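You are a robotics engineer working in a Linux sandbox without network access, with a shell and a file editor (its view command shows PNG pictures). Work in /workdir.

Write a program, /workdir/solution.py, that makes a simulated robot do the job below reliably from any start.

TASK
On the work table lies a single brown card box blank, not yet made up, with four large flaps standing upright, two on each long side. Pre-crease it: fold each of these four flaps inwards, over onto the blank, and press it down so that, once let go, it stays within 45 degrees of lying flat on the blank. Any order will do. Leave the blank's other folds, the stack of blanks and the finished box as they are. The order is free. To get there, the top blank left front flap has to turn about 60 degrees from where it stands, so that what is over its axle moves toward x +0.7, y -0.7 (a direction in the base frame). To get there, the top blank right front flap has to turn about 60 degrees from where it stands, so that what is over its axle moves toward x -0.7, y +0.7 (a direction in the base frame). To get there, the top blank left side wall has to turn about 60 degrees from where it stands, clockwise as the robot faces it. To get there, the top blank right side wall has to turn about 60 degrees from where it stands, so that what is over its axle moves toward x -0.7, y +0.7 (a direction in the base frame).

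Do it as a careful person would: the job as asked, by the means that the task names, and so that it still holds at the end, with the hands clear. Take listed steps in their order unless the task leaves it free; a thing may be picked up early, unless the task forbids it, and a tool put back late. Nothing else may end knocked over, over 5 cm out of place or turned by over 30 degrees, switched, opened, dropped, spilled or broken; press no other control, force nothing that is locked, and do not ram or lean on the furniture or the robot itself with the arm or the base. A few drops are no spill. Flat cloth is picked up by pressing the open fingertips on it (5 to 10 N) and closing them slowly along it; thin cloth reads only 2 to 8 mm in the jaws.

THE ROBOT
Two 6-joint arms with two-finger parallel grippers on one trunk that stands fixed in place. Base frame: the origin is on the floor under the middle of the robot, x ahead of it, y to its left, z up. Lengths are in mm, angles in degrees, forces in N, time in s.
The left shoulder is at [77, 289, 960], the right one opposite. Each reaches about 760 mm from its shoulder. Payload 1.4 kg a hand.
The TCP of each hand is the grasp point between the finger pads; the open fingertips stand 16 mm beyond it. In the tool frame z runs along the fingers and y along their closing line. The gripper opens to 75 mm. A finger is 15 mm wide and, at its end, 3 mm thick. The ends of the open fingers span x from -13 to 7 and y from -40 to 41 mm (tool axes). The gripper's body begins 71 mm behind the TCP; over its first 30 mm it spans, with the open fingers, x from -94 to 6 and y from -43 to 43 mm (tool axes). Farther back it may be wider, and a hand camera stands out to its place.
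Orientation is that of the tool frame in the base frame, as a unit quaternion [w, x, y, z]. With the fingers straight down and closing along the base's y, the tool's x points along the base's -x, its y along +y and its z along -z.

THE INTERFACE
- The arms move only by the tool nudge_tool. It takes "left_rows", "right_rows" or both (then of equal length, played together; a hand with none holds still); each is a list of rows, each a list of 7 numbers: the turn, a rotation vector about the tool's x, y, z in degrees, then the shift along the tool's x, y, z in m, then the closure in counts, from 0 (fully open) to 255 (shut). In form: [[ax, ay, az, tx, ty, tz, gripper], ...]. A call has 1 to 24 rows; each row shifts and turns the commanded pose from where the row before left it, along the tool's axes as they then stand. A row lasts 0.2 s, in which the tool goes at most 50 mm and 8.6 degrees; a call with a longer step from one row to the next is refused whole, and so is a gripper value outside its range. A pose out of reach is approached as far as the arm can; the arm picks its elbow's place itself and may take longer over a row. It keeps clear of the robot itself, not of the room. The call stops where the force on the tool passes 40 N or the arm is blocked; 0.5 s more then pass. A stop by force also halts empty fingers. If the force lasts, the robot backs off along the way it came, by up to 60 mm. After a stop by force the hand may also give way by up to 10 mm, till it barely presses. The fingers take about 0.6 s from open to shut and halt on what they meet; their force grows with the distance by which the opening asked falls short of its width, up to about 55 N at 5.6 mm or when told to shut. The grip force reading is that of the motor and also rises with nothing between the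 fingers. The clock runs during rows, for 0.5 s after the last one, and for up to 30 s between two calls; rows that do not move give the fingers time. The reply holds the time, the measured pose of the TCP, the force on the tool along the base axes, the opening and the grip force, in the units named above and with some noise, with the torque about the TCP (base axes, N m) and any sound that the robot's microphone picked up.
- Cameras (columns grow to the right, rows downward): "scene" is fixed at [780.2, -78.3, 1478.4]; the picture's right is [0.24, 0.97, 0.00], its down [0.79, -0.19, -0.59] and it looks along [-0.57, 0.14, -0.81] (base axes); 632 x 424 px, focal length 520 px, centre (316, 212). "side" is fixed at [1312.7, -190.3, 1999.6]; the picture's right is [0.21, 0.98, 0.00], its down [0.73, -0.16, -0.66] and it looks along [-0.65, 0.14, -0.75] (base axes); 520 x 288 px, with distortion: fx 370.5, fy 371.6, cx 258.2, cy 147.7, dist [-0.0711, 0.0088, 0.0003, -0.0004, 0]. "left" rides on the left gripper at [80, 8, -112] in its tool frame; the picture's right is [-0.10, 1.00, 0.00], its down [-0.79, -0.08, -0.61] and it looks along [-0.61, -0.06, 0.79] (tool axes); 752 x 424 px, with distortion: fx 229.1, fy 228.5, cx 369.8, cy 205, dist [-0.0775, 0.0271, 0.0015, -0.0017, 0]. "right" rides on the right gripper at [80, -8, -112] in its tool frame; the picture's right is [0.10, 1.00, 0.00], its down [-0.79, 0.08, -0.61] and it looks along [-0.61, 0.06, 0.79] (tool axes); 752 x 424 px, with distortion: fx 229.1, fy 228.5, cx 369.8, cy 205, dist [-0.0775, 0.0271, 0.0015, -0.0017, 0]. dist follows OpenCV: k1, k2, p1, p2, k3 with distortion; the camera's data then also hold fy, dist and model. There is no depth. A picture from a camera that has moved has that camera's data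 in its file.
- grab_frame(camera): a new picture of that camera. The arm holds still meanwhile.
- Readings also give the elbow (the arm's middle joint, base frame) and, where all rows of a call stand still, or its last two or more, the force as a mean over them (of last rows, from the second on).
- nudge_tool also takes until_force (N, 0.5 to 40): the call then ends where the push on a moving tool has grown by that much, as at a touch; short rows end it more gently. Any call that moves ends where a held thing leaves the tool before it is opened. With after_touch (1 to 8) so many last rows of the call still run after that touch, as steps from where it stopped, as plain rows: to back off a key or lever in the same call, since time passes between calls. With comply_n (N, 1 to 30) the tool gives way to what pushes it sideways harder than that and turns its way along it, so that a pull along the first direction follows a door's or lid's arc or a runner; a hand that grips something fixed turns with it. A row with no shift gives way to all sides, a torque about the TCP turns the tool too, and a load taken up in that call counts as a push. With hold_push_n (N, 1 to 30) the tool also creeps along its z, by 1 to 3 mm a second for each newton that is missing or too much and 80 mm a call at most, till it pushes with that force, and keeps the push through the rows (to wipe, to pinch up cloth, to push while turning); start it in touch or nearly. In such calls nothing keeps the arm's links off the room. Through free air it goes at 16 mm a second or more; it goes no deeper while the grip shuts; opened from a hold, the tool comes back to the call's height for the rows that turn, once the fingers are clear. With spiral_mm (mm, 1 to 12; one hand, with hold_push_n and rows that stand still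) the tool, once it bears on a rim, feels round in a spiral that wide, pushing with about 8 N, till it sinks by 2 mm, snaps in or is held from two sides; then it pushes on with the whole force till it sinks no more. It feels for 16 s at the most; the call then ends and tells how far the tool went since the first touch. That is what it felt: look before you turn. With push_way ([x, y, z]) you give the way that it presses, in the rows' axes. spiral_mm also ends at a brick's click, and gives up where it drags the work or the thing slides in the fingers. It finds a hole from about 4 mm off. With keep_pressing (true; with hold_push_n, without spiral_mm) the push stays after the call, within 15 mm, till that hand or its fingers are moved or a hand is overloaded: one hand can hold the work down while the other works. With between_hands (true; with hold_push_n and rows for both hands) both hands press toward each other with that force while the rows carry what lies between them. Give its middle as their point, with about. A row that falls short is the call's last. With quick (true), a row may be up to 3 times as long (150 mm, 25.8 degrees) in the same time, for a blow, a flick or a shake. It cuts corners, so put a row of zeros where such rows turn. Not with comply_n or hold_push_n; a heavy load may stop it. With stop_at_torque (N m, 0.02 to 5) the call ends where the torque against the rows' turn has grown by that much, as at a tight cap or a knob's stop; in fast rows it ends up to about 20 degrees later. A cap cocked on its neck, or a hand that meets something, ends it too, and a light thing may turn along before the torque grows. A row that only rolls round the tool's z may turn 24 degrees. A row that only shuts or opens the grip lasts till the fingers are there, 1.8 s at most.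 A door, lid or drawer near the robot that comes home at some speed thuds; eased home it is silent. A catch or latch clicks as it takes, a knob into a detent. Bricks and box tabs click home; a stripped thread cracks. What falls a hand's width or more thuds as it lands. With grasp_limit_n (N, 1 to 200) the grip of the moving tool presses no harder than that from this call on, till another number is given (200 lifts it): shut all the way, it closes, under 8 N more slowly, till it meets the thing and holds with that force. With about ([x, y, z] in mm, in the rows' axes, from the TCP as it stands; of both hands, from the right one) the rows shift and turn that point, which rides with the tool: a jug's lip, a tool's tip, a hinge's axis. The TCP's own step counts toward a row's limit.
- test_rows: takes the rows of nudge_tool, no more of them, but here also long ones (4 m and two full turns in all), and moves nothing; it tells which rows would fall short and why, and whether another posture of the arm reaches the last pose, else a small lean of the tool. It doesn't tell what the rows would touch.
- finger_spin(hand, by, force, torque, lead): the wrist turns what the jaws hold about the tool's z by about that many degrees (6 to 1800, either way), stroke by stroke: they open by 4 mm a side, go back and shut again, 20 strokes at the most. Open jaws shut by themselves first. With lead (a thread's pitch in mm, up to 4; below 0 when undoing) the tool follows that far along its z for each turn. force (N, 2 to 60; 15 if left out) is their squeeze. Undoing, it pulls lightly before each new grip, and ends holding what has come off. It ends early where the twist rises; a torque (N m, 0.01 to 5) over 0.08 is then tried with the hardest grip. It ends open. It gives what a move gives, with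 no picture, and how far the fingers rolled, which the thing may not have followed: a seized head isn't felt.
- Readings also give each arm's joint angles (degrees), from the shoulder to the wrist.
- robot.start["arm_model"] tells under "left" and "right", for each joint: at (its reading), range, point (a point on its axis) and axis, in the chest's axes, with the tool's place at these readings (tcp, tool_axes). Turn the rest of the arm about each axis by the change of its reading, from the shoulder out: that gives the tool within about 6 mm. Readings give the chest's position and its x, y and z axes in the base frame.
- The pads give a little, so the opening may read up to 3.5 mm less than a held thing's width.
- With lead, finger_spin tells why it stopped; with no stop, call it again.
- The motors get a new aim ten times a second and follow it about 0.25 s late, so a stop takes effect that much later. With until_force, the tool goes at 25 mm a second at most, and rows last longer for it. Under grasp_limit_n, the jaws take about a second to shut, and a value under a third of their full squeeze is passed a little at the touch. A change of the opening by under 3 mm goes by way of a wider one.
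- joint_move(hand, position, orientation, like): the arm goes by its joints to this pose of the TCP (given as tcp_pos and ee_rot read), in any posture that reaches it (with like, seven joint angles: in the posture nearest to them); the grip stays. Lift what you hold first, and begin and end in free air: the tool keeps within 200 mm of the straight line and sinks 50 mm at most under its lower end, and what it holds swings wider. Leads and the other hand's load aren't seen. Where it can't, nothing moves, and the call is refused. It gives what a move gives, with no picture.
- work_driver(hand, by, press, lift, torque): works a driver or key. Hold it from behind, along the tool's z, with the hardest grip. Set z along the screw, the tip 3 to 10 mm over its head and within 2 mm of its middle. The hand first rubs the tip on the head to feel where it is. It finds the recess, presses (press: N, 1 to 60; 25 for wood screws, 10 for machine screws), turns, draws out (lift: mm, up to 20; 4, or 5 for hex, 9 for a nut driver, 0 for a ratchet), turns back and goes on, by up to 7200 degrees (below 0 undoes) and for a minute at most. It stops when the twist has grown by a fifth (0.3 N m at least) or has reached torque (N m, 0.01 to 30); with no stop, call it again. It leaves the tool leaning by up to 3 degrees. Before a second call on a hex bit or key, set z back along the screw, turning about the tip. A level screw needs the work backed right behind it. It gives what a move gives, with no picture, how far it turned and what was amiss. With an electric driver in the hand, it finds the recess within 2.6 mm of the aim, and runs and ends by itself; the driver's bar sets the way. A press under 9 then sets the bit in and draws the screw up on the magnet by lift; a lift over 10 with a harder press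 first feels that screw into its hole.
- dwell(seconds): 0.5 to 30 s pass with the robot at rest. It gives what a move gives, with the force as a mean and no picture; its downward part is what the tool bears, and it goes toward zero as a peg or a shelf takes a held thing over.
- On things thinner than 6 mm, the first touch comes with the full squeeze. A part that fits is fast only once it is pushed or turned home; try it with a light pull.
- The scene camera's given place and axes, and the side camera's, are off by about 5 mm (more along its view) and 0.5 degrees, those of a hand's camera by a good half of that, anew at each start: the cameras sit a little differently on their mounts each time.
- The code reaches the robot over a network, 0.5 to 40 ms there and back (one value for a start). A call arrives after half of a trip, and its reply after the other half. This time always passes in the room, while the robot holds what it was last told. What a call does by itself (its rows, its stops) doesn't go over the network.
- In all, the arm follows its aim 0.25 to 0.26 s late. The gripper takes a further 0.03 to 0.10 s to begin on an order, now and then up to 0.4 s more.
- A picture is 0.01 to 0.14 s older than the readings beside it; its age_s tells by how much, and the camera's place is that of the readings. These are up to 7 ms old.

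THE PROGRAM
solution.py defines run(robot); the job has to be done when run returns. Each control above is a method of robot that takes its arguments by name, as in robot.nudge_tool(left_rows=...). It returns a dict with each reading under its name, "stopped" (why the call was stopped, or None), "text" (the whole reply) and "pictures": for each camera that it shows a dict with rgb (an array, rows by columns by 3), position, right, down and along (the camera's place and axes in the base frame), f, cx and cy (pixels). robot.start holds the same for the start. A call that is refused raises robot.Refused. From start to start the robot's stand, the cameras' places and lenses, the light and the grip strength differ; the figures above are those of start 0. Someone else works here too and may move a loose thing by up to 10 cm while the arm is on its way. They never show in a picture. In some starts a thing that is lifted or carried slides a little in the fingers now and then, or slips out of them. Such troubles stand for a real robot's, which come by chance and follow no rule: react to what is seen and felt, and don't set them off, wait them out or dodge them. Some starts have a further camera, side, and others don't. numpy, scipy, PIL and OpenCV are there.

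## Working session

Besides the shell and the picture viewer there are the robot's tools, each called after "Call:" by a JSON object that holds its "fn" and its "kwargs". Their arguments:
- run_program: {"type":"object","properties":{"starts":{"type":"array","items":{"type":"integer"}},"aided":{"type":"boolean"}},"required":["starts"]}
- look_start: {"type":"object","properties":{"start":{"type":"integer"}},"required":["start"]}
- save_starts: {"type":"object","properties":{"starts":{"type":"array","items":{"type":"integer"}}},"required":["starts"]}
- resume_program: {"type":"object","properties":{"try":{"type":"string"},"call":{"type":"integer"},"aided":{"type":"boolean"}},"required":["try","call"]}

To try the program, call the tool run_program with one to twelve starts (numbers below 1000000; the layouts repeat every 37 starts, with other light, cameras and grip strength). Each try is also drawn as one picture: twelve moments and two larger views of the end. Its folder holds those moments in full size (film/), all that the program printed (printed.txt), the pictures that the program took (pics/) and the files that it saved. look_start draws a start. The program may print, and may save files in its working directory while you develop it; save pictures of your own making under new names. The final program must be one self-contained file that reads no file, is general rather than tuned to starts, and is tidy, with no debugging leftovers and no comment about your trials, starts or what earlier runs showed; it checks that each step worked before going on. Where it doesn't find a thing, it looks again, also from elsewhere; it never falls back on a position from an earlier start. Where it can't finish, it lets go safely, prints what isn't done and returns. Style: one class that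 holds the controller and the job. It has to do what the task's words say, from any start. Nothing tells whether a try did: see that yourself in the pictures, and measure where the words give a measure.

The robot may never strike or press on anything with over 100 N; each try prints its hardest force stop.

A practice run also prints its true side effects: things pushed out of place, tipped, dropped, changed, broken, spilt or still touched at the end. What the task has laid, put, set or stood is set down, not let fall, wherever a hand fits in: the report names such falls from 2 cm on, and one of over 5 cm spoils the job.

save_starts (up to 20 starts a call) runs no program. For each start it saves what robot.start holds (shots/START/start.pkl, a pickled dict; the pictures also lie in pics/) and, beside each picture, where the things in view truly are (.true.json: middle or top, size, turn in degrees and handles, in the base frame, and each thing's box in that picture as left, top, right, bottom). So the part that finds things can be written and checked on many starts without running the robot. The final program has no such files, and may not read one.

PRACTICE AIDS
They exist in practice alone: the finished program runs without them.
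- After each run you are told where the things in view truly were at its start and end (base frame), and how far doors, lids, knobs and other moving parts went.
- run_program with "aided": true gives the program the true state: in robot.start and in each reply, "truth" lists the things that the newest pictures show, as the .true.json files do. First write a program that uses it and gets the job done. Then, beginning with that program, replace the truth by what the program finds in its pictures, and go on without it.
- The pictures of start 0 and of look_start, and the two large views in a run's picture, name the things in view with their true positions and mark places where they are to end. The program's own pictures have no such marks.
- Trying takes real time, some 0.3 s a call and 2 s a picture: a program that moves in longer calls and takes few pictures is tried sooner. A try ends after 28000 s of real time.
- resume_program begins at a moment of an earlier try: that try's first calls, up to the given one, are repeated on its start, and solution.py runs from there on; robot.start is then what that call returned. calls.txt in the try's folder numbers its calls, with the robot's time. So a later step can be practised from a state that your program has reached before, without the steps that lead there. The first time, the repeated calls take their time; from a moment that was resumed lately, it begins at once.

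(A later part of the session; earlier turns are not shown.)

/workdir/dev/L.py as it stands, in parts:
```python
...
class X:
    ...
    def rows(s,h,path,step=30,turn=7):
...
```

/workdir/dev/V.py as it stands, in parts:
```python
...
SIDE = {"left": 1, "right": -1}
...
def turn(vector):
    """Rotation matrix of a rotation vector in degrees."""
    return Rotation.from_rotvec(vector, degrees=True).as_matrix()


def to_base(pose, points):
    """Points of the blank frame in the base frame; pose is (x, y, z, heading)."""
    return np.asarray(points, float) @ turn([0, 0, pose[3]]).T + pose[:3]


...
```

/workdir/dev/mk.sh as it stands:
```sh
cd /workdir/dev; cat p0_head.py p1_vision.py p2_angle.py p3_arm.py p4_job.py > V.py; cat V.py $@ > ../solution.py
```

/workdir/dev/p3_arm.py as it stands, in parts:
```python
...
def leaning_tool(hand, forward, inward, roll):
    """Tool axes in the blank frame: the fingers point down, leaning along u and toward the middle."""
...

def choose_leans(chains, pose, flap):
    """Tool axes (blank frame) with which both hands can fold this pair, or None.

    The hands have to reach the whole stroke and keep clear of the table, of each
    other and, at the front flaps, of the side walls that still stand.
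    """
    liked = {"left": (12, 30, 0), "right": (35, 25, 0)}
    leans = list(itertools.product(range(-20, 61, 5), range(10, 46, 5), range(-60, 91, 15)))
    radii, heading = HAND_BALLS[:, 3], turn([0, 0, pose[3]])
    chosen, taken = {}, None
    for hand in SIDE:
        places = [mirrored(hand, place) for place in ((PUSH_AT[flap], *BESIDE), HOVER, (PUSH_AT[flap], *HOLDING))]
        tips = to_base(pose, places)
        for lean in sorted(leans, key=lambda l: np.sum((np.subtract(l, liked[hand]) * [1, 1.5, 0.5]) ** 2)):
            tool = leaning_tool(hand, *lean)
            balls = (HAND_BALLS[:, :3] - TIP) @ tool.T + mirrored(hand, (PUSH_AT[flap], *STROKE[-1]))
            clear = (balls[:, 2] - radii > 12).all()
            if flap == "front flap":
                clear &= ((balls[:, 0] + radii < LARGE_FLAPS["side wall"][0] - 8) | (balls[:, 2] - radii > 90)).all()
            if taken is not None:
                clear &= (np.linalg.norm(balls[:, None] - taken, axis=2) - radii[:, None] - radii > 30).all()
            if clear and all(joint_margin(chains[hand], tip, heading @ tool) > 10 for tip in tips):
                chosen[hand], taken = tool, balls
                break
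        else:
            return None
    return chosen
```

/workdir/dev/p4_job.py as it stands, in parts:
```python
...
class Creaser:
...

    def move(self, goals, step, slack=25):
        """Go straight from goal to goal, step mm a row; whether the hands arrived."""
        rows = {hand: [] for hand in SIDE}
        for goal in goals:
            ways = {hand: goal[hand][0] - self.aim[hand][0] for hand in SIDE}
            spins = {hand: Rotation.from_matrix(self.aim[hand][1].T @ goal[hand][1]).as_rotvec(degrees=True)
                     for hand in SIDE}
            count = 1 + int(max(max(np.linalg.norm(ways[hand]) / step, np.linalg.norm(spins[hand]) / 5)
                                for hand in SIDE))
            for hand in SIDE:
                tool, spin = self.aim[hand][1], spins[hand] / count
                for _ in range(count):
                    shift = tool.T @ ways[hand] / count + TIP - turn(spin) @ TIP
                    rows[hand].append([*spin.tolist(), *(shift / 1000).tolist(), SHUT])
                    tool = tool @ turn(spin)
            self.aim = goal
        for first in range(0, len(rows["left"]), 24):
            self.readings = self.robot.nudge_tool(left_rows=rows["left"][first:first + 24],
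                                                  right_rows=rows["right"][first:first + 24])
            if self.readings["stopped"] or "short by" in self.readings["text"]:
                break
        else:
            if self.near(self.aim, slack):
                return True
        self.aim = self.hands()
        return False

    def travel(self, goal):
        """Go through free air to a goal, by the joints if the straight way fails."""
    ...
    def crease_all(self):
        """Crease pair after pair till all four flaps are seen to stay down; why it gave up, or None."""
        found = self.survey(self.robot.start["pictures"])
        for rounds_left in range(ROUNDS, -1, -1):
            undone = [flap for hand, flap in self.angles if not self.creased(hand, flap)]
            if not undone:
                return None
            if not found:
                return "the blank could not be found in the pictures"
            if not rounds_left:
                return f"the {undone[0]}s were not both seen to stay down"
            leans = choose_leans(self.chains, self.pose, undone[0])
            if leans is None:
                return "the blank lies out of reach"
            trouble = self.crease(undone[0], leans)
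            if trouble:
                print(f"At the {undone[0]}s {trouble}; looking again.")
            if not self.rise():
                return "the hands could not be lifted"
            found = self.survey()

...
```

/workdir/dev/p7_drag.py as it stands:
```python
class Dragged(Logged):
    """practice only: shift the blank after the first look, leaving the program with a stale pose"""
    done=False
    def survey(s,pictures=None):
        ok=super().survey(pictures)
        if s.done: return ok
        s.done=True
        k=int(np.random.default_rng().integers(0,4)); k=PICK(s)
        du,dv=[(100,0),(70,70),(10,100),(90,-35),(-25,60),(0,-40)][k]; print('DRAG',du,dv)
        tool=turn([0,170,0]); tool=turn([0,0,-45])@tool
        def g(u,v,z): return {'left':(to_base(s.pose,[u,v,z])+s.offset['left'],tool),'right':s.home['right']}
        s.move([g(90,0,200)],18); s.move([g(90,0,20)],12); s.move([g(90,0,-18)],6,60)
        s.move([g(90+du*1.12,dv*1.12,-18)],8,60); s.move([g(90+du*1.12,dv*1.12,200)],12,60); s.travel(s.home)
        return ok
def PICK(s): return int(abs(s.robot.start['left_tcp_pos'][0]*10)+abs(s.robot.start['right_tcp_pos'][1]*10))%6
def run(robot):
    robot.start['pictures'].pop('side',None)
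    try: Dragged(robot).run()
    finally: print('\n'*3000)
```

Call:
{"fn": "run_program", "kwargs": {"starts": [0,3,1,12,8], "aided": true}}

```text
start 0: the program ran to its end; ended at 76 s after 44 calls; force stops 0; side effects: none; picture: runs/011_start0/film.png
truly, at the start (base frame, mm): top blank left front flap middle [392.0, 35.0, 801.0], turned to 99.8 degrees (shut 90.0, open 0.0); top blank right front flap middle [502.0, -75.0, 801.0], turned to 99.8 degrees (shut 90.0, open 0.0); top blank left side wall middle [460.0, 105.0, 800.0], turned to 99.9 degrees (shut 90.0, open 0.0); top blank right side wall middle [572.0, -6.0, 800.0], turned to 99.9 degrees (shut 90.0, open 0.0); top blank front wall middle [447.0, -20.0, 760.0], turned to 0.0 degrees (shut 90.0, open 0.0); top blank left back flap middle [516.0, 189.0, 770.0], turned to 35.9 degrees (shut 90.0, open 0.0); top blank middle [516.0, 49.0, 760.0], turned -45.0 degrees; top blank back wall middle [586.0, 119.0, 760.0], turned to -0.0 degrees (shut 90.0, open 0.0); top blank left lid flap middle [585.0, 261.0, 770.0], turned to 37.8 degrees (shut 90.0, open 0.0); top blank right back flap middle [656.0, 49.0, 769.0], turned to 28.9 degrees (shut 90.0, open 0.0); top blank lid middle [656.0, 190.0, 760.0], turned to -0.0 degrees (shut 90.0, open 0.0); top blank left lip tab middle [640.0, 315.0, 770.0], turned to 36.2 degrees (shut 90.0, open 0.0)
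truly, at the end (base frame, mm): top blank left front flap middle [422.0, 64.0, 768.0], turned to 169.4 degrees (shut 90.0, open 0.0); top blank right front flap middle [476.0, -5.0, 768.0], turned to 169.4 degrees (shut 90.0, open 0.0); top blank left side wall middle [499.0, 126.0, 768.0], turned to 169.3 degrees (shut 90.0, open 0.0); top blank right side wall middle [555.0, 53.0, 768.0], turned to 169.5 degrees (shut 90.0, open 0.0); top blank front wall middle [449.0, 30.0, 760.0], turned to 0.0 degrees (shut 90.0, open 0.0); top blank middle [527.0, 90.0, 760.0], turned -52.0 degrees; top blank left back flap middle [545.0, 228.0, 770.0], turned to 36.1 degrees (shut 90.0, open 0.0); top blank back wall middle [605.0, 150.0, 760.0], turned to -0.0 degrees (shut 90.0, open 0.0); top blank right back flap middle [666.0, 72.0, 769.0], turned to 28.8 degrees (shut 90.0, open 0.0); top blank left lid flap middle [622.0, 291.0, 770.0], turned to 37.9 degrees (shut 90.0, open 0.0)
truly, parts that move: top blank left front flap turns from 90 (shut) to 0 (open) degrees: 99.8 at the start, 99.8 to 176 on the way, 169.4 at the end; top blank right front flap turns from 90 (shut) to 0 (open) degrees: 99.8 at the start, 99.8 to 176 on the way, 169.4 at the end; top blank left side wall turns from 90 (shut) to 0 (open) degrees: 99.9 at the start, 99.9 to 176 on the way, 169.3 at the end; top blank right side wall turns from 90 (shut) to 0 (open) degrees: 99.9 at the start, 99.9 to 176 on the way, 169.5 at the end; top blank front wall turns from 90 (shut) to 0 (open) degrees: 0 at the start, 0 to 0.1 on the way, 0 at the end; top blank left back flap turns from 90 (shut) to 0 (open) degrees: 35.9 at the start, 35.9 to 36.1 on the way, 36.1 at the end; top blank back wall turns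 from 90 (shut) to 0 (open) degrees: -0 at the start, -0 to -0 on the way, -0 at the end; top blank left lid flap turns from 90 (shut) to 0 (open) degrees: 37.8 at the start, 37.8 to 37.9 on the way, 37.9 at the end

start 3: the program ran to its end; ended at 60 s after 34 calls; force stops 0; side effects: none; picture: runs/011_start3/film.png
truly, at the start (base frame, mm): top blank left front flap middle [392.0, 35.0, 801.0], turned to 99.8 degrees (shut 90.0, open 0.0); top blank right front flap middle [502.0, -75.0, 801.0], turned to 99.8 degrees (shut 90.0, open 0.0); top blank left side wall middle [460.0, 106.0, 800.0], turned to 99.9 degrees (shut 90.0, open 0.0); top blank right side wall middle [572.0, -6.0, 800.0], turned to 99.9 degrees (shut 90.0, open 0.0); top blank left back flap middle [516.0, 189.0, 770.0], turned to 35.9 degrees (shut 90.0, open 0.0); top blank middle [516.0, 50.0, 760.0], turned -45.0 degrees; top blank front wall middle [447.0, -20.0, 760.0], turned to 0.0 degrees (shut 90.0, open 0.0); top blank left lid flap middle [585.0, 262.0, 770.0], turned to 37.8 degrees (shut 90.0, open 0.0); top blank back wall middle [586.0, 119.0, 760.0], turned to -0.0 degrees (shut 90.0, open 0.0); top blank lid middle [656.0, 190.0, 760.0], turned to -0.0 degrees (shut 90.0, open 0.0); top blank left lip tab middle [640.0, 315.0, 770.0], turned to 36.2 degrees (shut 90.0, open 0.0); top blank right back flap middle [656.0, 49.0, 769.0], turned to 28.9 degrees (shut 90.0, open 0.0); top blank lid lip middle [710.0, 244.0, 760.0], turned to 0.0 degrees (shut 90.0, open 0.0); top blank right lid flap middle [729.0, 117.0, 768.0], turned to 27.9 degrees (shut 90.0, open 0.0)
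truly, at the end (base frame, mm): top blank left front flap middle [415.0, 12.0, 768.0], turned to 169.5 degrees (shut 90.0, open 0.0); top blank right front flap middle [475.0, -52.0, 768.0], turned to 169.5 degrees (shut 90.0, open 0.0); top blank left side wall middle [485.0, 81.0, 768.0], turned to 169.0 degrees (shut 90.0, open 0.0); top blank right side wall middle [548.0, 13.0, 768.0], turned to 169.5 degrees (shut 90.0, open 0.0); top blank left back flap middle [521.0, 186.0, 770.0], turned to 36.1 degrees (shut 90.0, open 0.0); top blank middle [516.0, 47.0, 760.0], turned -47.0 degrees; top blank front wall middle [445.0, -20.0, 760.0], turned to 0.0 degrees (shut 90.0, open 0.0); top blank left lid flap middle [592.0, 257.0, 770.0], turned to 37.9 degrees (shut 90.0, open 0.0); top blank back wall middle [588.0, 114.0, 760.0], turned to -0.0 degrees (shut 90.0, open 0.0); top blank lid middle [661.0, 183.0, 760.0], turned to -0.0 degrees (shut 90.0, open 0.0); top blank left lip tab middle [648.0, 308.0, 770.0], turned to 36.1 degrees (shut 90.0, open 0.0); top blank right back flap middle [657.0, 42.0, 769.0], turned to 28.8 degrees (shut 90.0, open 0.0); top blank lid lip middle [716.0, 235.0, 760.0], turned to 0.1 degrees (shut 90.0, open 0.0); top blank right lid flap middle [731.0, 108.0, 768.0], turned to 27.8 degrees (shut 90.0, open 0.0)
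truly, parts that move: top blank left front flap turns from 90 (shut) to 0 (open) degrees: 99.8 at the start, 99.8 to 176 on the way, 169.5 at the end; top blank right front flap turns from 90 (shut) to 0 (open) degrees: 99.8 at the start, 99.8 to 176 on the way, 169.5 at the end; top blank left side wall turns from 90 (shut) to 0 (open) degrees: 99.9 at the start, 99.9 to 176 on the way, 169 at the end; top blank right side wall turns from 90 (shut) to 0 (open) degrees: 99.9 at the start, 99.9 to 176 on the way, 169.5 at the end; top blank left back flap turns from 90 (shut) to 0 (open) degrees: 35.9 at the start, 35.9 to 36.1 on the way, 36.1 at the end; top blank front wall turns from 90 (shut) to 0 (open) degrees: 0 at the start, 0 to 0.1 on the way, 0 at the end; top blank left lid flap turns from 90 (shut) to 0 (open) degrees: 37.8 at the start, 37.8 to 37.9 on the way, 37.9 at the end; top blank back wall turns from 90 (shut) to 0 (open) degrees: -0 at the start, -0 to -0 on the way, -0 at the end

start 1: the program ran to its end; ended at 82 s after 48 calls; force stops 0; side effects: blank was pushed out of place; picture: runs/011_start1/film.png
truly, at the start (base frame, mm): top blank left front flap middle [321.0, 106.0, 801.0], turned to 99.8 degrees (shut 90.0, open 0.0); top blank right front flap middle [431.0, -4.0, 801.0], turned to 99.8 degrees (shut 90.0, open 0.0); top blank left side wall middle [390.0, 176.0, 800.0], turned to 99.9 degrees (shut 90.0, open 0.0); top blank right side wall middle [501.0, 64.0, 800.0], turned to 99.9 degrees (shut 90.0, open 0.0); top blank front wall middle [376.0, 51.0, 760.0], turned to 0.0 degrees (shut 90.0, open 0.0); top blank middle [445.0, 120.0, 760.0], turned -45.0 degrees; top blank left back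 flap middle [446.0, 260.0, 770.0], turned to 35.9 degrees (shut 90.0, open 0.0); top blank back wall middle [515.0, 190.0, 760.0], turned to -0.0 degrees (shut 90.0, open 0.0); top blank left lid flap middle [514.0, 332.0, 770.0], turned to 37.8 degrees (shut 90.0, open 0.0); top blank right back flap middle [586.0, 120.0, 769.0], turned to 28.9 degrees (shut 90.0, open 0.0); top blank lid middle [586.0, 261.0, 760.0], turned to -0.0 degrees (shut 90.0, open 0.0); top blank left lip tab middle [569.0, 386.0, 770.0], turned to 36.2 degrees (shut 90.0, open 0.0); top blank right lid flap middle [658.0, 188.0, 768.0], turned to 27.9 degrees (shut 90.0, open 0.0)
truly, at the end (base frame, mm): top blank left front flap middle [280.0, 167.0, 768.0], turned to 169.5 degrees (shut 90.0, open 0.0); top blank right front flap middle [337.0, 101.0, 768.0], turned to 169.4 degrees (shut 90.0, open 0.0); top blank left side wall middle [353.0, 233.0, 768.0], turned to 169.1 degrees (shut 90.0, open 0.0); top blank right side wall middle [413.0, 163.0, 768.0], turned to 169.4 degrees (shut 90.0, open 0.0); top blank front wall middle [309.0, 134.0, 760.0], turned to 0.0 degrees (shut 90.0, open 0.0); top blank middle [383.0, 198.0, 760.0], turned -50.0 degrees; top blank left back flap middle [394.0, 337.0, 770.0], turned to 36.1 degrees (shut 90.0, open 0.0); top blank back wall middle [458.0, 262.0, 760.0], turned to -0.0 degrees (shut 90.0, open 0.0); top blank right back flap middle [523.0, 186.0, 769.0], turned to 28.8 degrees (shut 90.0, open 0.0); top blank left lid flap middle [468.0, 404.0, 770.0], turned to 37.9 degrees (shut 90.0, open 0.0); top blank lid middle [534.0, 327.0, 760.0], turned to -0.0 degrees (shut 90.0, open 0.0); top blank right lid flap middle [601.0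, 248.0, 768.0], turned to 27.8 degrees (shut 90.0, open 0.0); top blank left lip tab middle [527.0, 453.0, 770.0], turned to 36.1 degrees (shut 90.0, open 0.0); top blank lid lip middle [592.0, 376.0, 760.0], turned to 0.0 degrees (shut 90.0, open 0.0)
truly, parts that move: top blank left front flap turns from 90 (shut) to 0 (open) degrees: 99.8 at the start, 99.8 to 176 on the way, 169.5 at the end; top blank right front flap turns from 90 (shut) to 0 (open) degrees: 99.8 at the start, 99.8 to 176 on the way, 169.4 at the end; top blank left side wall turns from 90 (shut) to 0 (open) degrees: 99.9 at the start, 99.9 to 176 on the way, 169.1 at the end; top blank right side wall turns from 90 (shut) to 0 (open) degrees: 99.9 at the start, 99.9 to 176 on the way, 169.4 at the end; top blank front wall turns from 90 (shut) to 0 (open) degrees: 0 at the start, 0 to 0.2 on the way, 0 at the end; top blank left back flap turns from 90 (shut) to 0 (open) degrees: 35.9 at the start, 35.9 to 36.1 on the way, 36.1 at the end; top blank back wall turns from 90 (shut) to 0 (open) degrees: -0 at the start, -0.1 to -0 on the way, -0 at the end; top blank left lid flap turns from 90 (shut) to 0 (open) degrees: 37.8 at the start, 37.8 to 37.9 on the way, 37.9 at the end

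start 12: the program ran to its end; ended at 64 s after 35 calls; force stops 0; side effects: none; picture: runs/011_start12/film.png
truly, at the start (base frame, mm): top blank left front flap middle [392.0, 35.0, 801.0], turned to 99.8 degrees (shut 90.0, open 0.0); top blank right front flap middle [502.0, -75.0, 801.0], turned to 99.8 degrees (shut 90.0, open 0.0); top blank left side wall middle [460.0, 106.0, 800.0], turned to 99.9 degrees (shut 90.0, open 0.0); top blank right side wall middle [572.0, -6.0, 800.0], turned to 99.9 degrees (shut 90.0, open 0.0); top blank front wall middle [447.0, -20.0, 760.0], turned to 0.0 degrees (shut 90.0, open 0.0); top blank left back flap middle [516.0, 189.0, 770.0], turned to 35.9 degrees (shut 90.0, open 0.0); top blank middle [516.0, 50.0, 760.0], turned -45.0 degrees; top blank back wall middle [586.0, 119.0, 760.0], turned to -0.0 degrees (shut 90.0, open 0.0); top blank left lid flap middle [585.0, 262.0, 770.0], turned to 37.8 degrees (shut 90.0, open 0.0); top blank lid middle [656.0, 190.0, 760.0], turned to -0.0 degrees (shut 90.0, open 0.0); top blank right back flap middle [656.0, 49.0, 769.0], turned to 28.9 degrees (shut 90.0, open 0.0); top blank left lip tab middle [640.0, 315.0, 770.0], turned to 36.2 degrees (shut 90.0, open 0.0)
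truly, at the end (base frame, mm): top blank left front flap middle [392.0, 15.0, 768.0], turned to 169.4 degrees (shut 90.0, open 0.0); top blank right front flap middle [453.0, -48.0, 768.0], turned to 169.4 degrees (shut 90.0, open 0.0); top blank left side wall middle [461.0, 85.0, 768.0], turned to 169.5 degrees (shut 90.0, open 0.0); top blank right side wall middle [525.0, 18.0, 768.0], turned to 169.5 degrees (shut 90.0, open 0.0); top blank front wall middle [422.0, -16.0, 760.0], turned to 0.0 degrees (shut 90.0, open 0.0); top blank left back flap middle [496.0, 191.0, 770.0], turned to 36.1 degrees (shut 90.0, open 0.0); top blank middle [493.0, 52.0, 760.0], turned -46.0 degrees; top blank back wall middle [564.0, 120.0, 760.0], turned to -0.0 degrees (shut 90.0, open 0.0); top blank left lid flap middle [566.0, 262.0, 770.0], turned to 37.9 degrees (shut 90.0, open 0.0); top blank right back flap middle [633.0, 48.0, 769.0], turned to 28.8 degrees (shut 90.0, open 0.0); top blank lid middle [636.0, 189.0, 760.0], turned to -0.0 degrees (shut 90.0, open 0.0); top blank left lip tab middle [622.0, 314.0, 770.0], turned to 36.1 degrees (shut 90.0, open 0.0)
truly, parts that move: top blank left front flap turns from 90 (shut) to 0 (open) degrees: 99.8 at the start, 99.8 to 176 on the way, 169.4 at the end; top blank right front flap turns from 90 (shut) to 0 (open) degrees: 99.8 at the start, 99.8 to 176 on the way, 169.4 at the end; top blank left side wall turns from 90 (shut) to 0 (open) degrees: 99.9 at the start, 99.8 to 176 on the way, 169.5 at the end; top blank right side wall turns from 90 (shut) to 0 (open) degrees: 99.9 at the start, 99.9 to 176 on the way, 169.5 at the end; top blank front wall turns from 90 (shut) to 0 (open) degrees: 0 at the start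, 0 to 0.1 on the way, 0 at the end; top blank left back flap turns from 90 (shut) to 0 (open) degrees: 35.9 at the start, 35.9 to 36.1 on the way, 36.1 at the end; top blank back wall turns from 90 (shut) to 0 (open) degrees: -0 at the start, -0 to -0 on the way, -0 at the end; top blank left lid flap turns from 90 (shut) to 0 (open) degrees: 37.8 at the start, 37.8 to 37.9 on the way, 37.9 at the end

start 8: the program ran to its end; ended at 73 s after 39 calls; force stops 0; side effects: none; picture: runs/011_start8/film.png
truly, at the start (base frame, mm): top blank left front flap middle [356.0, 70.0, 801.0], turned to 99.8 degrees (shut 90.0, open 0.0); top blank right front flap middle [466.0, -40.0, 801.0], turned to 99.8 degrees (shut 90.0, open 0.0); top blank left side wall middle [425.0, 141.0, 800.0], turned to 99.9 degrees (shut 90.0, open 0.0); top blank right side wall middle [537.0, 29.0, 800.0], turned to 99.9 degrees (shut 90.0, open 0.0); top blank left back flap middle [481.0, 224.0, 770.0], turned to 35.9 degrees (shut 90.0, open 0.0); top blank middle [481.0, 85.0, 760.0], turned -45.0 degrees; top blank front wall middle [412.0, 16.0, 760.0], turned to 0.0 degrees (shut 90.0, open 0.0); top blank back wall middle [551.0, 155.0, 760.0], turned to -0.0 degrees (shut 90.0, open 0.0); top blank left lid flap middle [549.0, 297.0, 770.0], turned to 37.8 degrees (shut 90.0, open 0.0); top blank lid middle [621.0, 225.0, 760.0], turned to -0.0 degrees (shut 90.0, open 0.0); top blank right back flap middle [621.0, 84.0, 769.0], turned to 28.9 degrees (shut 90.0, open 0.0); top blank left lip tab middle [604.0, 350.0, 770.0], turned to 36.2 degrees (shut 90.0, open 0.0); top blank lid lip middle [675.0, 279.0, 760.0], turned to 0.0 degrees (shut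 90.0, open 0.0); top blank right lid flap middle [694.0, 152.0, 768.0], turned to 27.9 degrees (shut 90.0, open 0.0); top blank right lip tab middle [747.0, 208.0, 769.0], turned to 30.9 degrees (shut 90.0, open 0.0); kraft box lid lip middle [738.0, 36.0, 824.0], turned to 79.0 degrees (shut 90.0, open 0.0)
truly, at the end (base frame, mm): top blank left front flap middle [331.0, 65.0, 768.0], turned to 169.5 degrees (shut 90.0, open 0.0); top blank right front flap middle [390.0, 0.0, 768.0], turned to 169.4 degrees (shut 90.0, open 0.0); top blank left side wall middle [402.0, 133.0, 768.0], turned to 169.4 degrees (shut 90.0, open 0.0); top blank right side wall middle [465.0, 64.0, 768.0], turned to 169.4 degrees (shut 90.0, open 0.0); top blank left back flap middle [440.0, 238.0, 770.0], turned to 36.1 degrees (shut 90.0, open 0.0); top blank middle [433.0, 99.0, 760.0], turned -48.0 degrees; top blank front wall middle [361.0, 33.0, 760.0], turned to 0.0 degrees (shut 90.0, open 0.0); top blank back wall middle [506.0, 165.0, 760.0], turned to -0.0 degrees (shut 90.0, open 0.0); top blank left lid flap middle [512.0, 307.0, 770.0], turned to 37.9 degrees (shut 90.0, open 0.0); top blank lid middle [580.0, 232.0, 760.0], turned to -0.0 degrees (shut 90.0, open 0.0); top blank right back flap middle [573.0, 91.0, 769.0], turned to 28.8 degrees (shut 90.0, open 0.0); top blank left lip tab middle [570.0, 358.0, 770.0], turned to 36.1 degrees (shut 90.0, open 0.0); top blank right lid flap middle [649.0, 156.0, 768.0], turned to 27.8 degrees (shut 90.0, open 0.0); top blank lid lip middle [637.0, 283.0, 760.0], turned to 0.0 degrees (shut 90.0, open 0.0); top blank right lip tab middle [705.0, 209.0, 769.0], turned to 30.9 degrees (shut 90.0, open 0.0); kraft box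 lid lip middle [738.0, 36.0, 824.0], turned to 79.0 degrees (shut 90.0, open 0.0)
truly, parts that move: top blank left front flap turns from 90 (shut) to 0 (open) degrees: 99.8 at the start, 99.8 to 176 on the way, 169.5 at the end; top blank right front flap turns from 90 (shut) to 0 (open) degrees: 99.8 at the start, 99.8 to 176 on the way, 169.4 at the end; top blank left side wall turns from 90 (shut) to 0 (open) degrees: 99.9 at the start, 99.9 to 176 on the way, 169.4 at the end; top blank right side wall turns from 90 (shut) to 0 (open) degrees: 99.9 at the start, 99.9 to 176 on the way, 169.4 at the end; top blank left back flap turns from 90 (shut) to 0 (open) degrees: 35.9 at the start, 35.9 to 36.1 on the way, 36.1 at the end; top blank front wall turns from 90 (shut) to 0 (open) degrees: 0 at the start, 0 to 0.1 on the way, 0 at the end; top blank back wall turns from 90 (shut) to 0 (open) degrees: -0 at the start, -0.1 to -0 on the way, -0 at the end; top blank left lid flap turns from 90 (shut) to 0 (open) degrees: 37.8 at the start, 37.8 to 37.9 on the way, 37.9 at the end
```

```bash
cd /workdir; for s in 3 12 1; do echo == $s; grep -v '^$' runs/011_start$s/printed.txt | cut -c1-190 | head -16; done; for s in 0 8 1; do echo == $s; grep -v '^$' runs/011_start$s/printed.txt | grep -v '^ mv' | cut -c1-190; done
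```

```text
== 3
LOOK 0 True [520.  49. 762.  45.] sc 104/0.97 ri 113/0.98 le 115/0.89 [-0. -2. -1.] [-2. -0. -2.] [100. 100. 100. 100.] 0 | true [516.  50. 760.  45.] [100. 100. 100. 100.]
SURVEY True [100. 100. 100. 100.] set()
DRAG 100 0
MOVE TROUBLE None ['left hand out of reach, approached as far as the arm can: row 9 (row 9: joint 4 at its end (1 is at the shoulder); short by 20.0 mm and 3.0 degrees)']
 mv 4 l [ 44.  99. 192.] lag 109 Fz -2 r [-291.   13.  239.] lag 0 Fz -1 [516.  50. 760.  45.] [100. 100. 100. 100.]
MOVE TROUBLE None ['left hand out of reach, approached as far as the arm can: row 11 (row 11: joint 4 at its end (1 is at the shoulder); short by 10.0 mm and 1.0 degrees)']
 mv 7 l [71. 41. 89.] lag 82 Fz 1 r [-292.   12.  240.] lag 1 Fz -1 [516.  50. 760.  45.] [100. 100. 100. 100.]
MOVE TROUBLE None ["left hand out of reach, approached as far as the arm can: row 6 (row 6: the arm can't take that pose from this posture; short by 7.0 mm and 0.0 degrees)"]
 mv 9 l [73. 35. 54.] lag 81 Fz -1 r [-291.   13.  240.] lag 1 Fz -0 [516.  50. 760.  45.] [100. 100. 100. 100.]
MOVE TROUBLE None ["left hand out of reach, approached as far as the arm can: row 2 (row 2: the arm can't take that pose from this posture; short by 9.0 mm and 0.0 degrees)"]
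 mv 10 l [79. 30. 61.] lag 149 Fz 1 r [-292.   13.  240.] lag 1 Fz -2 [516.  50. 760.  45.] [100. 100. 100. 100.]
MOVE TROUBLE None ["left hand out of reach, approached as far as the arm can: row 1 (row 1: the arm can't take that pose from this posture; short by 10.0 mm and 0.0 degrees)"]
 mv 10 l [79. 30. 60.] lag 189 Fz 1 r [-292.   13.  240.] lag 1 Fz 0 [516.  50. 760.  45.] [100. 100. 100. 100.]
 mv 14 l [-17. 222. 172.] lag 5 Fz -0 r [-291.   14.  240.] lag 1 Fz -0 [516.  50. 760.  45.] [100. 100. 100. 100.]
 mv 17 l [-99. 118. 134.] lag 6 Fz 1 r [ -99. -112.  143.] lag 4 Fz 1 [516.  50. 760.  45.] [100. 100. 100. 100.]
LOOK 1 True [520.  48. 763.  45.] sc 99/0.97 ri 108/0.96 le 134/0.93 [-2. -5.  1.] [ 1.  1. -2.] [100. 100. 100. 100.] 0 | true [516.  50. 760.  45.] [100. 100. 100. 100.]
== 12
LOOK 0 True [519.  50. 765.  45.] sc 139/0.99 ri 112/0.97 le 124/0.91 [-3.  5. -2.] [-3.  4. -1.] [100. 100. 100. 100.] 0 | true [516.  50. 760.  45.] [100. 100. 100. 100.]
SURVEY True [100. 100. 100. 100.] set()
DRAG 90 -35
MOVE TROUBLE None ['left hand out of reach, approached as far as the arm can: row 9 (row 9: joint 4 at its end (1 is at the shoulder); short by 10.0 mm and 1.0 degrees)']
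 mv 4 l [  6.  99. 212.] lag 130 Fz 1 r [-266.   20.  195.] lag 0 Fz 1 [516.  50. 760.  45.] [100. 100. 100. 100.]
MOVE TROUBLE None ["left hand out of reach, approached as far as the arm can: row 17 (row 17: the arm can't take that pose from this posture; short by 11.0 mm and 1.0 degrees)"]
 mv 8 l [71. 24. 51.] lag 44 Fz -0 r [-266.   20.  195.] lag 0 Fz 0 [516.  50. 760.  45.] [100. 100. 100. 100.]
MOVE TROUBLE None ["left hand out of reach, approached as far as the arm can: row 5 (row 5: the arm can't take that pose from this posture; short by 7.0 mm and 0.0 degrees)"]
 mv 10 l [78. 13. 34.] lag 55 Fz 1 r [-266.   20.  195.] lag 0 Fz 0 [516.  50. 760.  45.] [100. 100. 100. 100.]
MOVE TROUBLE None ["left hand out of reach, approached as far as the arm can: row 1 (row 1: the arm can't take that pose from this posture; short by 7.0 mm and 0.0 degrees)"]
 mv 11 l [80. 12. 36.] lag 134 Fz 3 r [-266.   20.  195.] lag 0 Fz 0 [516.  50. 760.  45.] [100. 100. 100. 100.]
MOVE TROUBLE None ["left hand out of reach, approached as far as the arm can: row 1 (row 1: the arm can't take that pose from this posture; short by 10.0 mm and 0.0 degrees)"]
 mv 11 l [81. 12. 37.] lag 203 Fz 2 r [-266.   20.  195.] lag 0 Fz -0 [516.  50. 760.  45.] [100. 100. 100. 100.]
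 mv 16 l [-85. 213. 208.] lag 5 Fz -0 r [-266.   20.  195.] lag 0 Fz 0 [493.  58. 760.  48.] [100. 100. 100. 100.]
 mv 19 l [-100.  119.  135.] lag 6 Fz 1 r [-101. -113.  143.] lag 4 Fz 1 [493.  58. 760.  48.] [100. 100. 100. 100.]
LOOK 1 True [497.  59. 762.  48.] sc 95/0.66 ri 102/0.97 le 112/0.96 [-2. 12. -9.] [-5. -4.  3.] [100. 100. 100. 100.] 0 | true [493.  58. 760.  48.] [100. 100. 100. 100.]
== 1
LOOK 0 True [447. 114. 759.  45.] sc 83/1.00 ri 102/0.94 le 97/0.96 [1. 2. 2.] [-1. -6.  1.] [100. 100. 100. 100.] 0 | true [445. 120. 760.  45.] [100. 100. 100. 100.]
SURVEY True [100. 100. 100. 100.] set()
DRAG 10 100
MOVE TROUBLE None ['left hand out of reach, approached as far as the arm can: row 13 (row 13: joint 4 at its end (1 is at the shoulder); short by 10.0 mm and 2.0 degrees)']
 mv 5 l [ 84.   1. 205.] lag 8 Fz -6 r [-223.   26.  145.] lag 0 Fz 0 [445. 120. 760.  45.] [100. 100. 100. 100.]
 mv 9 l [86.  8. 21.] lag 9 Fz 1 r [-223.   26.  145.] lag 0 Fz 1 [445. 120. 760.  45.] [100. 100. 100. 100.]
 mv 11 l [87.  8.  0.] lag 20 Fz 9 r [-223.   26.  145.] lag 0 Fz 1 [445. 120. 760.  45.] [100. 100. 100. 100.]
 mv 14 l [109.  85.   2.] lag 34 Fz 7 r [-223.   26.  145.] lag 0 Fz 1 [409. 185. 760.  44.] [100. 100. 100. 100.]
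 mv 19 l [ 99. 118. 194.] lag 9 Fz -2 r [-223.   26.  145.] lag 0 Fz -0 [387. 197. 760.  44.] [100. 100. 100. 100.]
 mv 22 l [-74. 145. 235.] lag 4 Fz 0 r [-223.   26.  145.] lag 0 Fz 0 [387. 197. 760.  44.] [100. 100. 100. 100.]
 mv 24 l [-101.  122.  143.] lag 8 Fz 1 r [-102. -115.  144.] lag 4 Fz 1 [387. 197. 760.  44.] [100. 100. 100. 100.]
LOOK 1 True [389. 192. 759.  44.] sc 82/0.99 ri 73/0.95 le 92/0.99 [ 0. -2.  7.] [-1.  1. -2.] [100. 100. 100. 100.] 0 | true [387. 197. 760.  44.] [100. 100. 100. 100.]
At the front flaps the blank is no longer under the hands; looking again.
LOOK 2 True [389. 192. 759.  44.] sc 82/0.99 ri 73/0.95 le 92/0.99 [ 0. -1.  7.] [-1.  1. -2.] [100. 100. 100. 100.] 0 | true [387. 197. 760.  44.] [100. 100. 100. 100.]
SURVEY True [100. 100. 100. 100.] set()
 mv 32 l [-103.  122.  146.] lag 10 Fz -0 r [-102. -115.  144.] lag 4 Fz 1 [387. 197. 760.  44.] [100. 100. 100. 100.]
== 0
LOOK 0 True [513.  52. 759.  45.] sc 117/0.98 ri 95/0.96 le 109/0.97 [ 0. -5.  2.] [ 3. -1. -2.] [100. 100. 100. 100.] 0 | true [516.  49. 760.  45.] [100. 100. 100. 100.]
SURVEY True [100. 100. 100. 100.] set()
DRAG 70 70
MOVE TROUBLE None ['left hand out of reach, approached as far as the arm can: row 8 (row 8: joint 4 at its end (1 is at the shoulder); short by 19.0 mm and 3.0 degrees)']
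MOVE TROUBLE None ["left hand out of reach, approached as far as the arm can: row 17 (row 17: the arm can't take that pose from this posture; short by 13.0 mm and 1.0 degrees)"]
MOVE TROUBLE None ["left hand out of reach, approached as far as the arm can: row 6 (row 6: the arm can't take that pose from this posture; short by 7.0 mm and 0.0 degrees)"]
MOVE TROUBLE None ["left hand out of reach, approached as far as the arm can: row 9 (row 9: the arm can't take that pose from this posture; short by 12.0 mm and 0.0 degrees)"]
LOOK 1 True [528. 100. 760.  43.] sc 112/0.99 ri 111/0.97 le 108/0.91 [-2. -3. -0.] [ 5. -1.  0.] [100. 100. 100. 100.] 0 | true [530.  95. 760.  43.] [100. 100. 100. 100.]
At the front flaps the blank is no longer under the hands; looking again.
LOOK 2 True [527. 100. 760.  43.] sc 112/0.99 ri 110/0.96 le 108/0.91 [-2. -3. -0.] [ 5. -1.  0.] [100. 100. 100. 100.] 0 | true [530.  95. 760.  43.] [100. 100. 100. 100.]
SURVEY True [100. 100. 100. 100.] set()
LOOK 3 True [528. 100. 759.  43.] sc 106/0.99 ri 103/0.97 le 120/0.92 [-1. -3. -0.] [ 5.  0. -1.] [100. 100. 100. 100.] 0 | true [530.  95. 760.  43.] [100. 100. 100. 100.]
LOOK 4 True [528. 100. 759.  43.] sc 107/0.99 ri 106/0.95 le 107/0.84 [-1. -3. -1.] [ 5. -1. -1.] [100. 100. 100. 100.] 0 | true [530.  95. 760.  43.] [100. 100. 100. 100.]
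LOOK 5 True [529.  95. 760.  40.] sc 107/1.00 ri 112/0.97 le 155/0.93 [-1. -2. -0.] [ 6. -2.  0.] [170. 170. 100. 100.] 2 | true [532.  91. 760.  40.] [169. 170. 100. 100.]
SURVEY True [170. 170. 100. 100.] set()
LOOK 6 True [529.  96. 760.  40.] sc 106/1.00 ri 86/0.98 le 134/0.89 [-2. -2. -0.] [ 5. -1. -1.] [170. 170. 100. 100.] 0 | true [532.  91. 760.  40.] [169. 170. 100. 100.]
LOOK 7 True [524.  94. 760.  38.] sc 102/1.00 ri 112/0.97 le 146/0.98 [-2. -3.  0.] [ 6. -2. -1.] [170. 170. 170. 170.] 2 | true [527.  90. 760.  38.] [169. 169. 169. 170.]
SURVEY True [170. 168. 170. 168.] set()
Done: the left front flap stays 10 degrees off flat.
Done: the right front flap stays 12 degrees off flat.
Done: the left side wall stays 10 degrees off flat.
Done: the right side wall stays 12 degrees off flat.
== 8
LOOK 0 True [480.  81. 762.  45.] sc 120/0.98 ri 104/0.97 le 92/0.90 [ 7. -1. -6.] [-5.  6.  3.] [100. 100. 100. 100.] 0 | true [481.  85. 760.  45.] [100. 100. 100. 100.]
SURVEY True [100. 100. 100. 100.] set()
DRAG -25 60
MOVE TROUBLE None ['left hand out of reach, approached as far as the arm can: row 9 (row 9: joint 4 at its end (1 is at the shoulder); short by 6.0 mm and 1.0 degrees)']
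LOOK 1 True [427.  95. 764.  44.] sc 141/0.99 ri 88/0.96 le 116/0.97 [ 7. -4. -2.] [-5.  3.  6.] [100. 100. 100. 100.] 0 | true [429. 103. 760.  44.] [100. 100. 100. 100.]
At the front flaps the blank is no longer under the hands; looking again.
LOOK 2 True [427.  95. 764.  44.] sc 140/0.99 ri 89/0.97 le 116/0.97 [ 7. -4. -2.] [-5.  3.  6.] [100. 100. 100. 100.] 0 | true [429. 103. 760.  44.] [100. 100. 100. 100.]
SURVEY True [100. 100. 100. 100.] set()
LOOK 3 True [427.  96. 764.  44.] sc 140/0.99 ri 106/0.97 le 133/0.97 [ 7. -5. -2.] [-6.  5.  6.] [100. 100. 100. 100.] 0 | true [429. 103. 760.  44.] [100. 100. 100. 100.]
LOOK 4 True [426.  97. 765.  44.] sc 135/0.99 ri 113/0.95 le 109/0.84 [ 6. -3. -3.] [-6.  4.  7.] [100. 100. 100. 100.] 0 | true [429. 103. 760.  44.] [100. 100. 100. 100.]
LOOK 5 True [428.  95. 765.  44.] sc 140/1.00 ri 109/0.96 le 168/0.98 [ 7. -5. -3.] [-6.  4.  7.] [170. 170. 100. 100.] 2 | true [430. 103. 760.  44.] [170. 169. 100. 100.]
SURVEY True [170. 170. 100. 100.] set()
LOOK 6 True [427.  95. 764.  44.] sc 126/1.00 ri 93/0.96 le 136/0.83 [ 8. -3. -4.] [-7.  3.  7.] [170. 170. 100. 100.] 0 | true [430. 103. 760.  44.] [170. 169. 100. 100.]
LOOK 7 True [432.  91. 765.  42.] sc 126/1.00 ri 117/0.98 le 161/0.97 [ 7. -4. -2.] [-6.  3.  6.] [170. 170. 170. 170.] 2 | true [433.  99. 760.  42.] [170. 169. 169. 169.]
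SURVEY True [170. 168. 170. 168.] set()
Done: the left front flap stays 10 degrees off flat.
Done: the right front flap stays 12 degrees off flat.
Done: the left side wall stays 10 degrees off flat.
Done: the right side wall stays 12 degrees off flat.
== 1
LOOK 0 True [447. 114. 759.  45.] sc 83/1.00 ri 102/0.94 le 97/0.96 [1. 2. 2.] [-1. -6.  1.] [100. 100. 100. 100.] 0 | true [445. 120. 760.  45.] [100. 100. 100. 100.]
SURVEY True [100. 100. 100. 100.] set()
DRAG 10 100
MOVE TROUBLE None ['left hand out of reach, approached as far as the arm can: row 13 (row 13: joint 4 at its end (1 is at the shoulder); short by 10.0 mm and 2.0 degrees)']
LOOK 1 True [389. 192. 759.  44.] sc 82/0.99 ri 73/0.95 le 92/0.99 [ 0. -2.  7.] [-1.  1. -2.] [100. 100. 100. 100.] 0 | true [387. 197. 760.  44.] [100. 100. 100. 100.]
At the front flaps the blank is no longer under the hands; looking again.
LOOK 2 True [389. 192. 759.  44.] sc 82/0.99 ri 73/0.95 le 92/0.99 [ 0. -1.  7.] [-1.  1. -2.] [100. 100. 100. 100.] 0 | true [387. 197. 760.  44.] [100. 100. 100. 100.]
SURVEY True [100. 100. 100. 100.] set()
LOOK 3 True [391. 193. 758.  44.] sc 82/0.99 ri 110/0.96 le 131/0.96 [-0. -0.  7.] [ 2.  0. -5.] [100. 100. 100. 100.] 0 | true [387. 197. 760.  44.] [100. 100. 100. 100.]
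MOVE TROUBLE None ["left hand out of reach, approached as far as the arm can: row 4 (row 4: the arm would meet the robot's body; short by 7.0 mm and 0.0 degrees)"]
At the front flaps the hands did not get down beside the flaps; looking again.
LOOK 4 True [391. 193. 759.  44.] sc 82/0.99 ri 114/0.97 le 121/0.98 [-1. -0.  7.] [ 3.  0. -5.] [100. 100. 100. 100.] 0 | true [387. 197. 760.  44.] [100. 100. 100. 100.]
SURVEY True [100. 100. 100. 100.] set()
LOOK 5 True [391. 192. 759.  44.] sc 82/0.99 ri 111/0.95 le 130/0.98 [-1.  0.  7.] [ 4. -1. -4.] [100. 100. 100. 100.] 0 | true [387. 197. 760.  44.] [100. 100. 100. 100.]
LOOK 6 True [390. 193. 760.  44.] sc 69/0.99 ri 112/0.95 le 101/0.85 [-2.  0.  9.] [ 4. -2. -7.] [100. 100. 100. 100.] 0 | true [387. 197. 760.  44.] [100. 100. 100. 100.]
LOOK 7 True [384. 192. 759.  42.] sc 94/1.00 ri 111/0.95 le 171/0.98 [-1. -1.  6.] [ 4. -2. -5.] [170. 170. 100. 100.] 2 | true [381. 196. 760.  42.] [170. 170. 100. 100.]
SURVEY True [170. 170. 100. 100.] set()
LOOK 8 True [385. 193. 757.  42.] sc 64/1.00 ri 89/0.96 le 131/0.86 [-2.  2.  8.] [ 5. -2. -9.] [170. 170. 100. 100.] 0 | true [381. 196. 760.  42.] [170. 170. 100. 100.]
LOOK 9 True [387. 194. 759.  41.] sc 81/1.00 ri 111/0.99 le 155/0.97 [-2. -1.  8.] [ 5. -2. -9.] [170. 170. 170. 170.] 2 | true [383. 198. 760.  40.] [170. 169. 169. 169.]
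SURVEY True [170. 171. 168. 170.] set()
Done: the left front flap stays 10 degrees off flat.
Done: the right front flap stays 9 degrees off flat.
Done: the left side wall stays 12 degrees off flat.
Done: the right side wall stays 10 degrees off flat.
```

```bash
cd /workdir/dev; python3 - <<'E'
p=open('p3_arm.py').read()
p=p.replace("def choose_leans(chains, pose, flap):","def choose_leans(chains, pose, flap, shunned):")
p=p.replace("""    other and, at the front flaps, of the side walls that still stand.
""","""    other and, at the front flaps, of the side walls that still stand. The fingers
    keep away from the directions that shunned lists for their hand.
""")
p=p.replace("""            clear = (balls[:, 2] - radii > 12).all()
""","""            clear = (balls[:, 2] - radii > 12).all()
            clear &= all(tool[:, 2] @ way < np.cos(np.radians(9)) for way in shunned[hand])
""")
open('p3_arm.py','w').write(p)
p=open('p4_job.py').read()
p=p.replace("""        found = self.survey(self.robot.start["pictures"])
        for rounds_left""","""        found = self.survey(self.robot.start["pictures"])
        shunned = {hand: [] for hand in SIDE}
        for rounds_left""")
p=p.replace("choose_leans(self.chains, self.pose, undone[0])","choose_leans(self.chains, self.pose, undone[0], shunned)")
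p=p.replace("""                print(f"At the {undone[0]}s {trouble}; looking again.")
""","""                print(f"At the {undone[0]}s {trouble}; looking again.")
                for hand in self.fell_short():
                    shunned[hand].append(leans[hand][:, 2])
""")
p=p.replace("""            if self.readings["stopped"] or "short by" in self.readings["text"]:""","""            if self.readings["stopped"] or self.fell_short():""")
p=p.replace("""    def move(self, goals, step""","""    def fell_short(self):
        \"\"\"The hands whose arm could not follow the last rows.\"\"\"
        return [hand for hand in SIDE if f"{hand} hand out of reach" in self.readings["text"]]

    def move(self, goals, step""")
open('p4_job.py','w').write(p)
p=open('p7_drag.py').read()
a=p.index("        tool=turn"); b=p.index("        return ok\ndef PICK")
p=p[:a]+'''        tool=turn([0,0,45])@leaning_tool('left',20,8,90)
        def g(u,v,z): return {'left':(to_base(s.pose,[u,v,z])+s.offset['left'],tool),'right':s.home['right']}
        s.travel(g(-70,0,170)); s.move([g(-70,0,20)],12); s.move([g(-70,0,-18)],6,60)
        s.move([g(-70+du*1.1,dv*1.1,-18)],8,60); s.move([g(-70+du*1.1,dv*1.1,5)],6,60); s.move([g(-70+du*1.0,dv*1.0,170)],12,60); s.travel(s.home)
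'''+p[b:]
open('p7_drag.py','w').write(p)
E
grep -rhoE "'?(left|right) hand [a-z ,]*" ../runs/*/printed.txt | sort | uniq -c; grep -rh "short by" ../runs/*/printed.txt | grep -v "hand out of reach" | head -3; sh mk.sh p9_log.py p7_drag.py
```

```text
      7 'left hand out of reach, approached as far as the arm can
     12 left hand out of reach, approached as far as the arm can
      1 right hand out of reach, approached as far as the arm can
```

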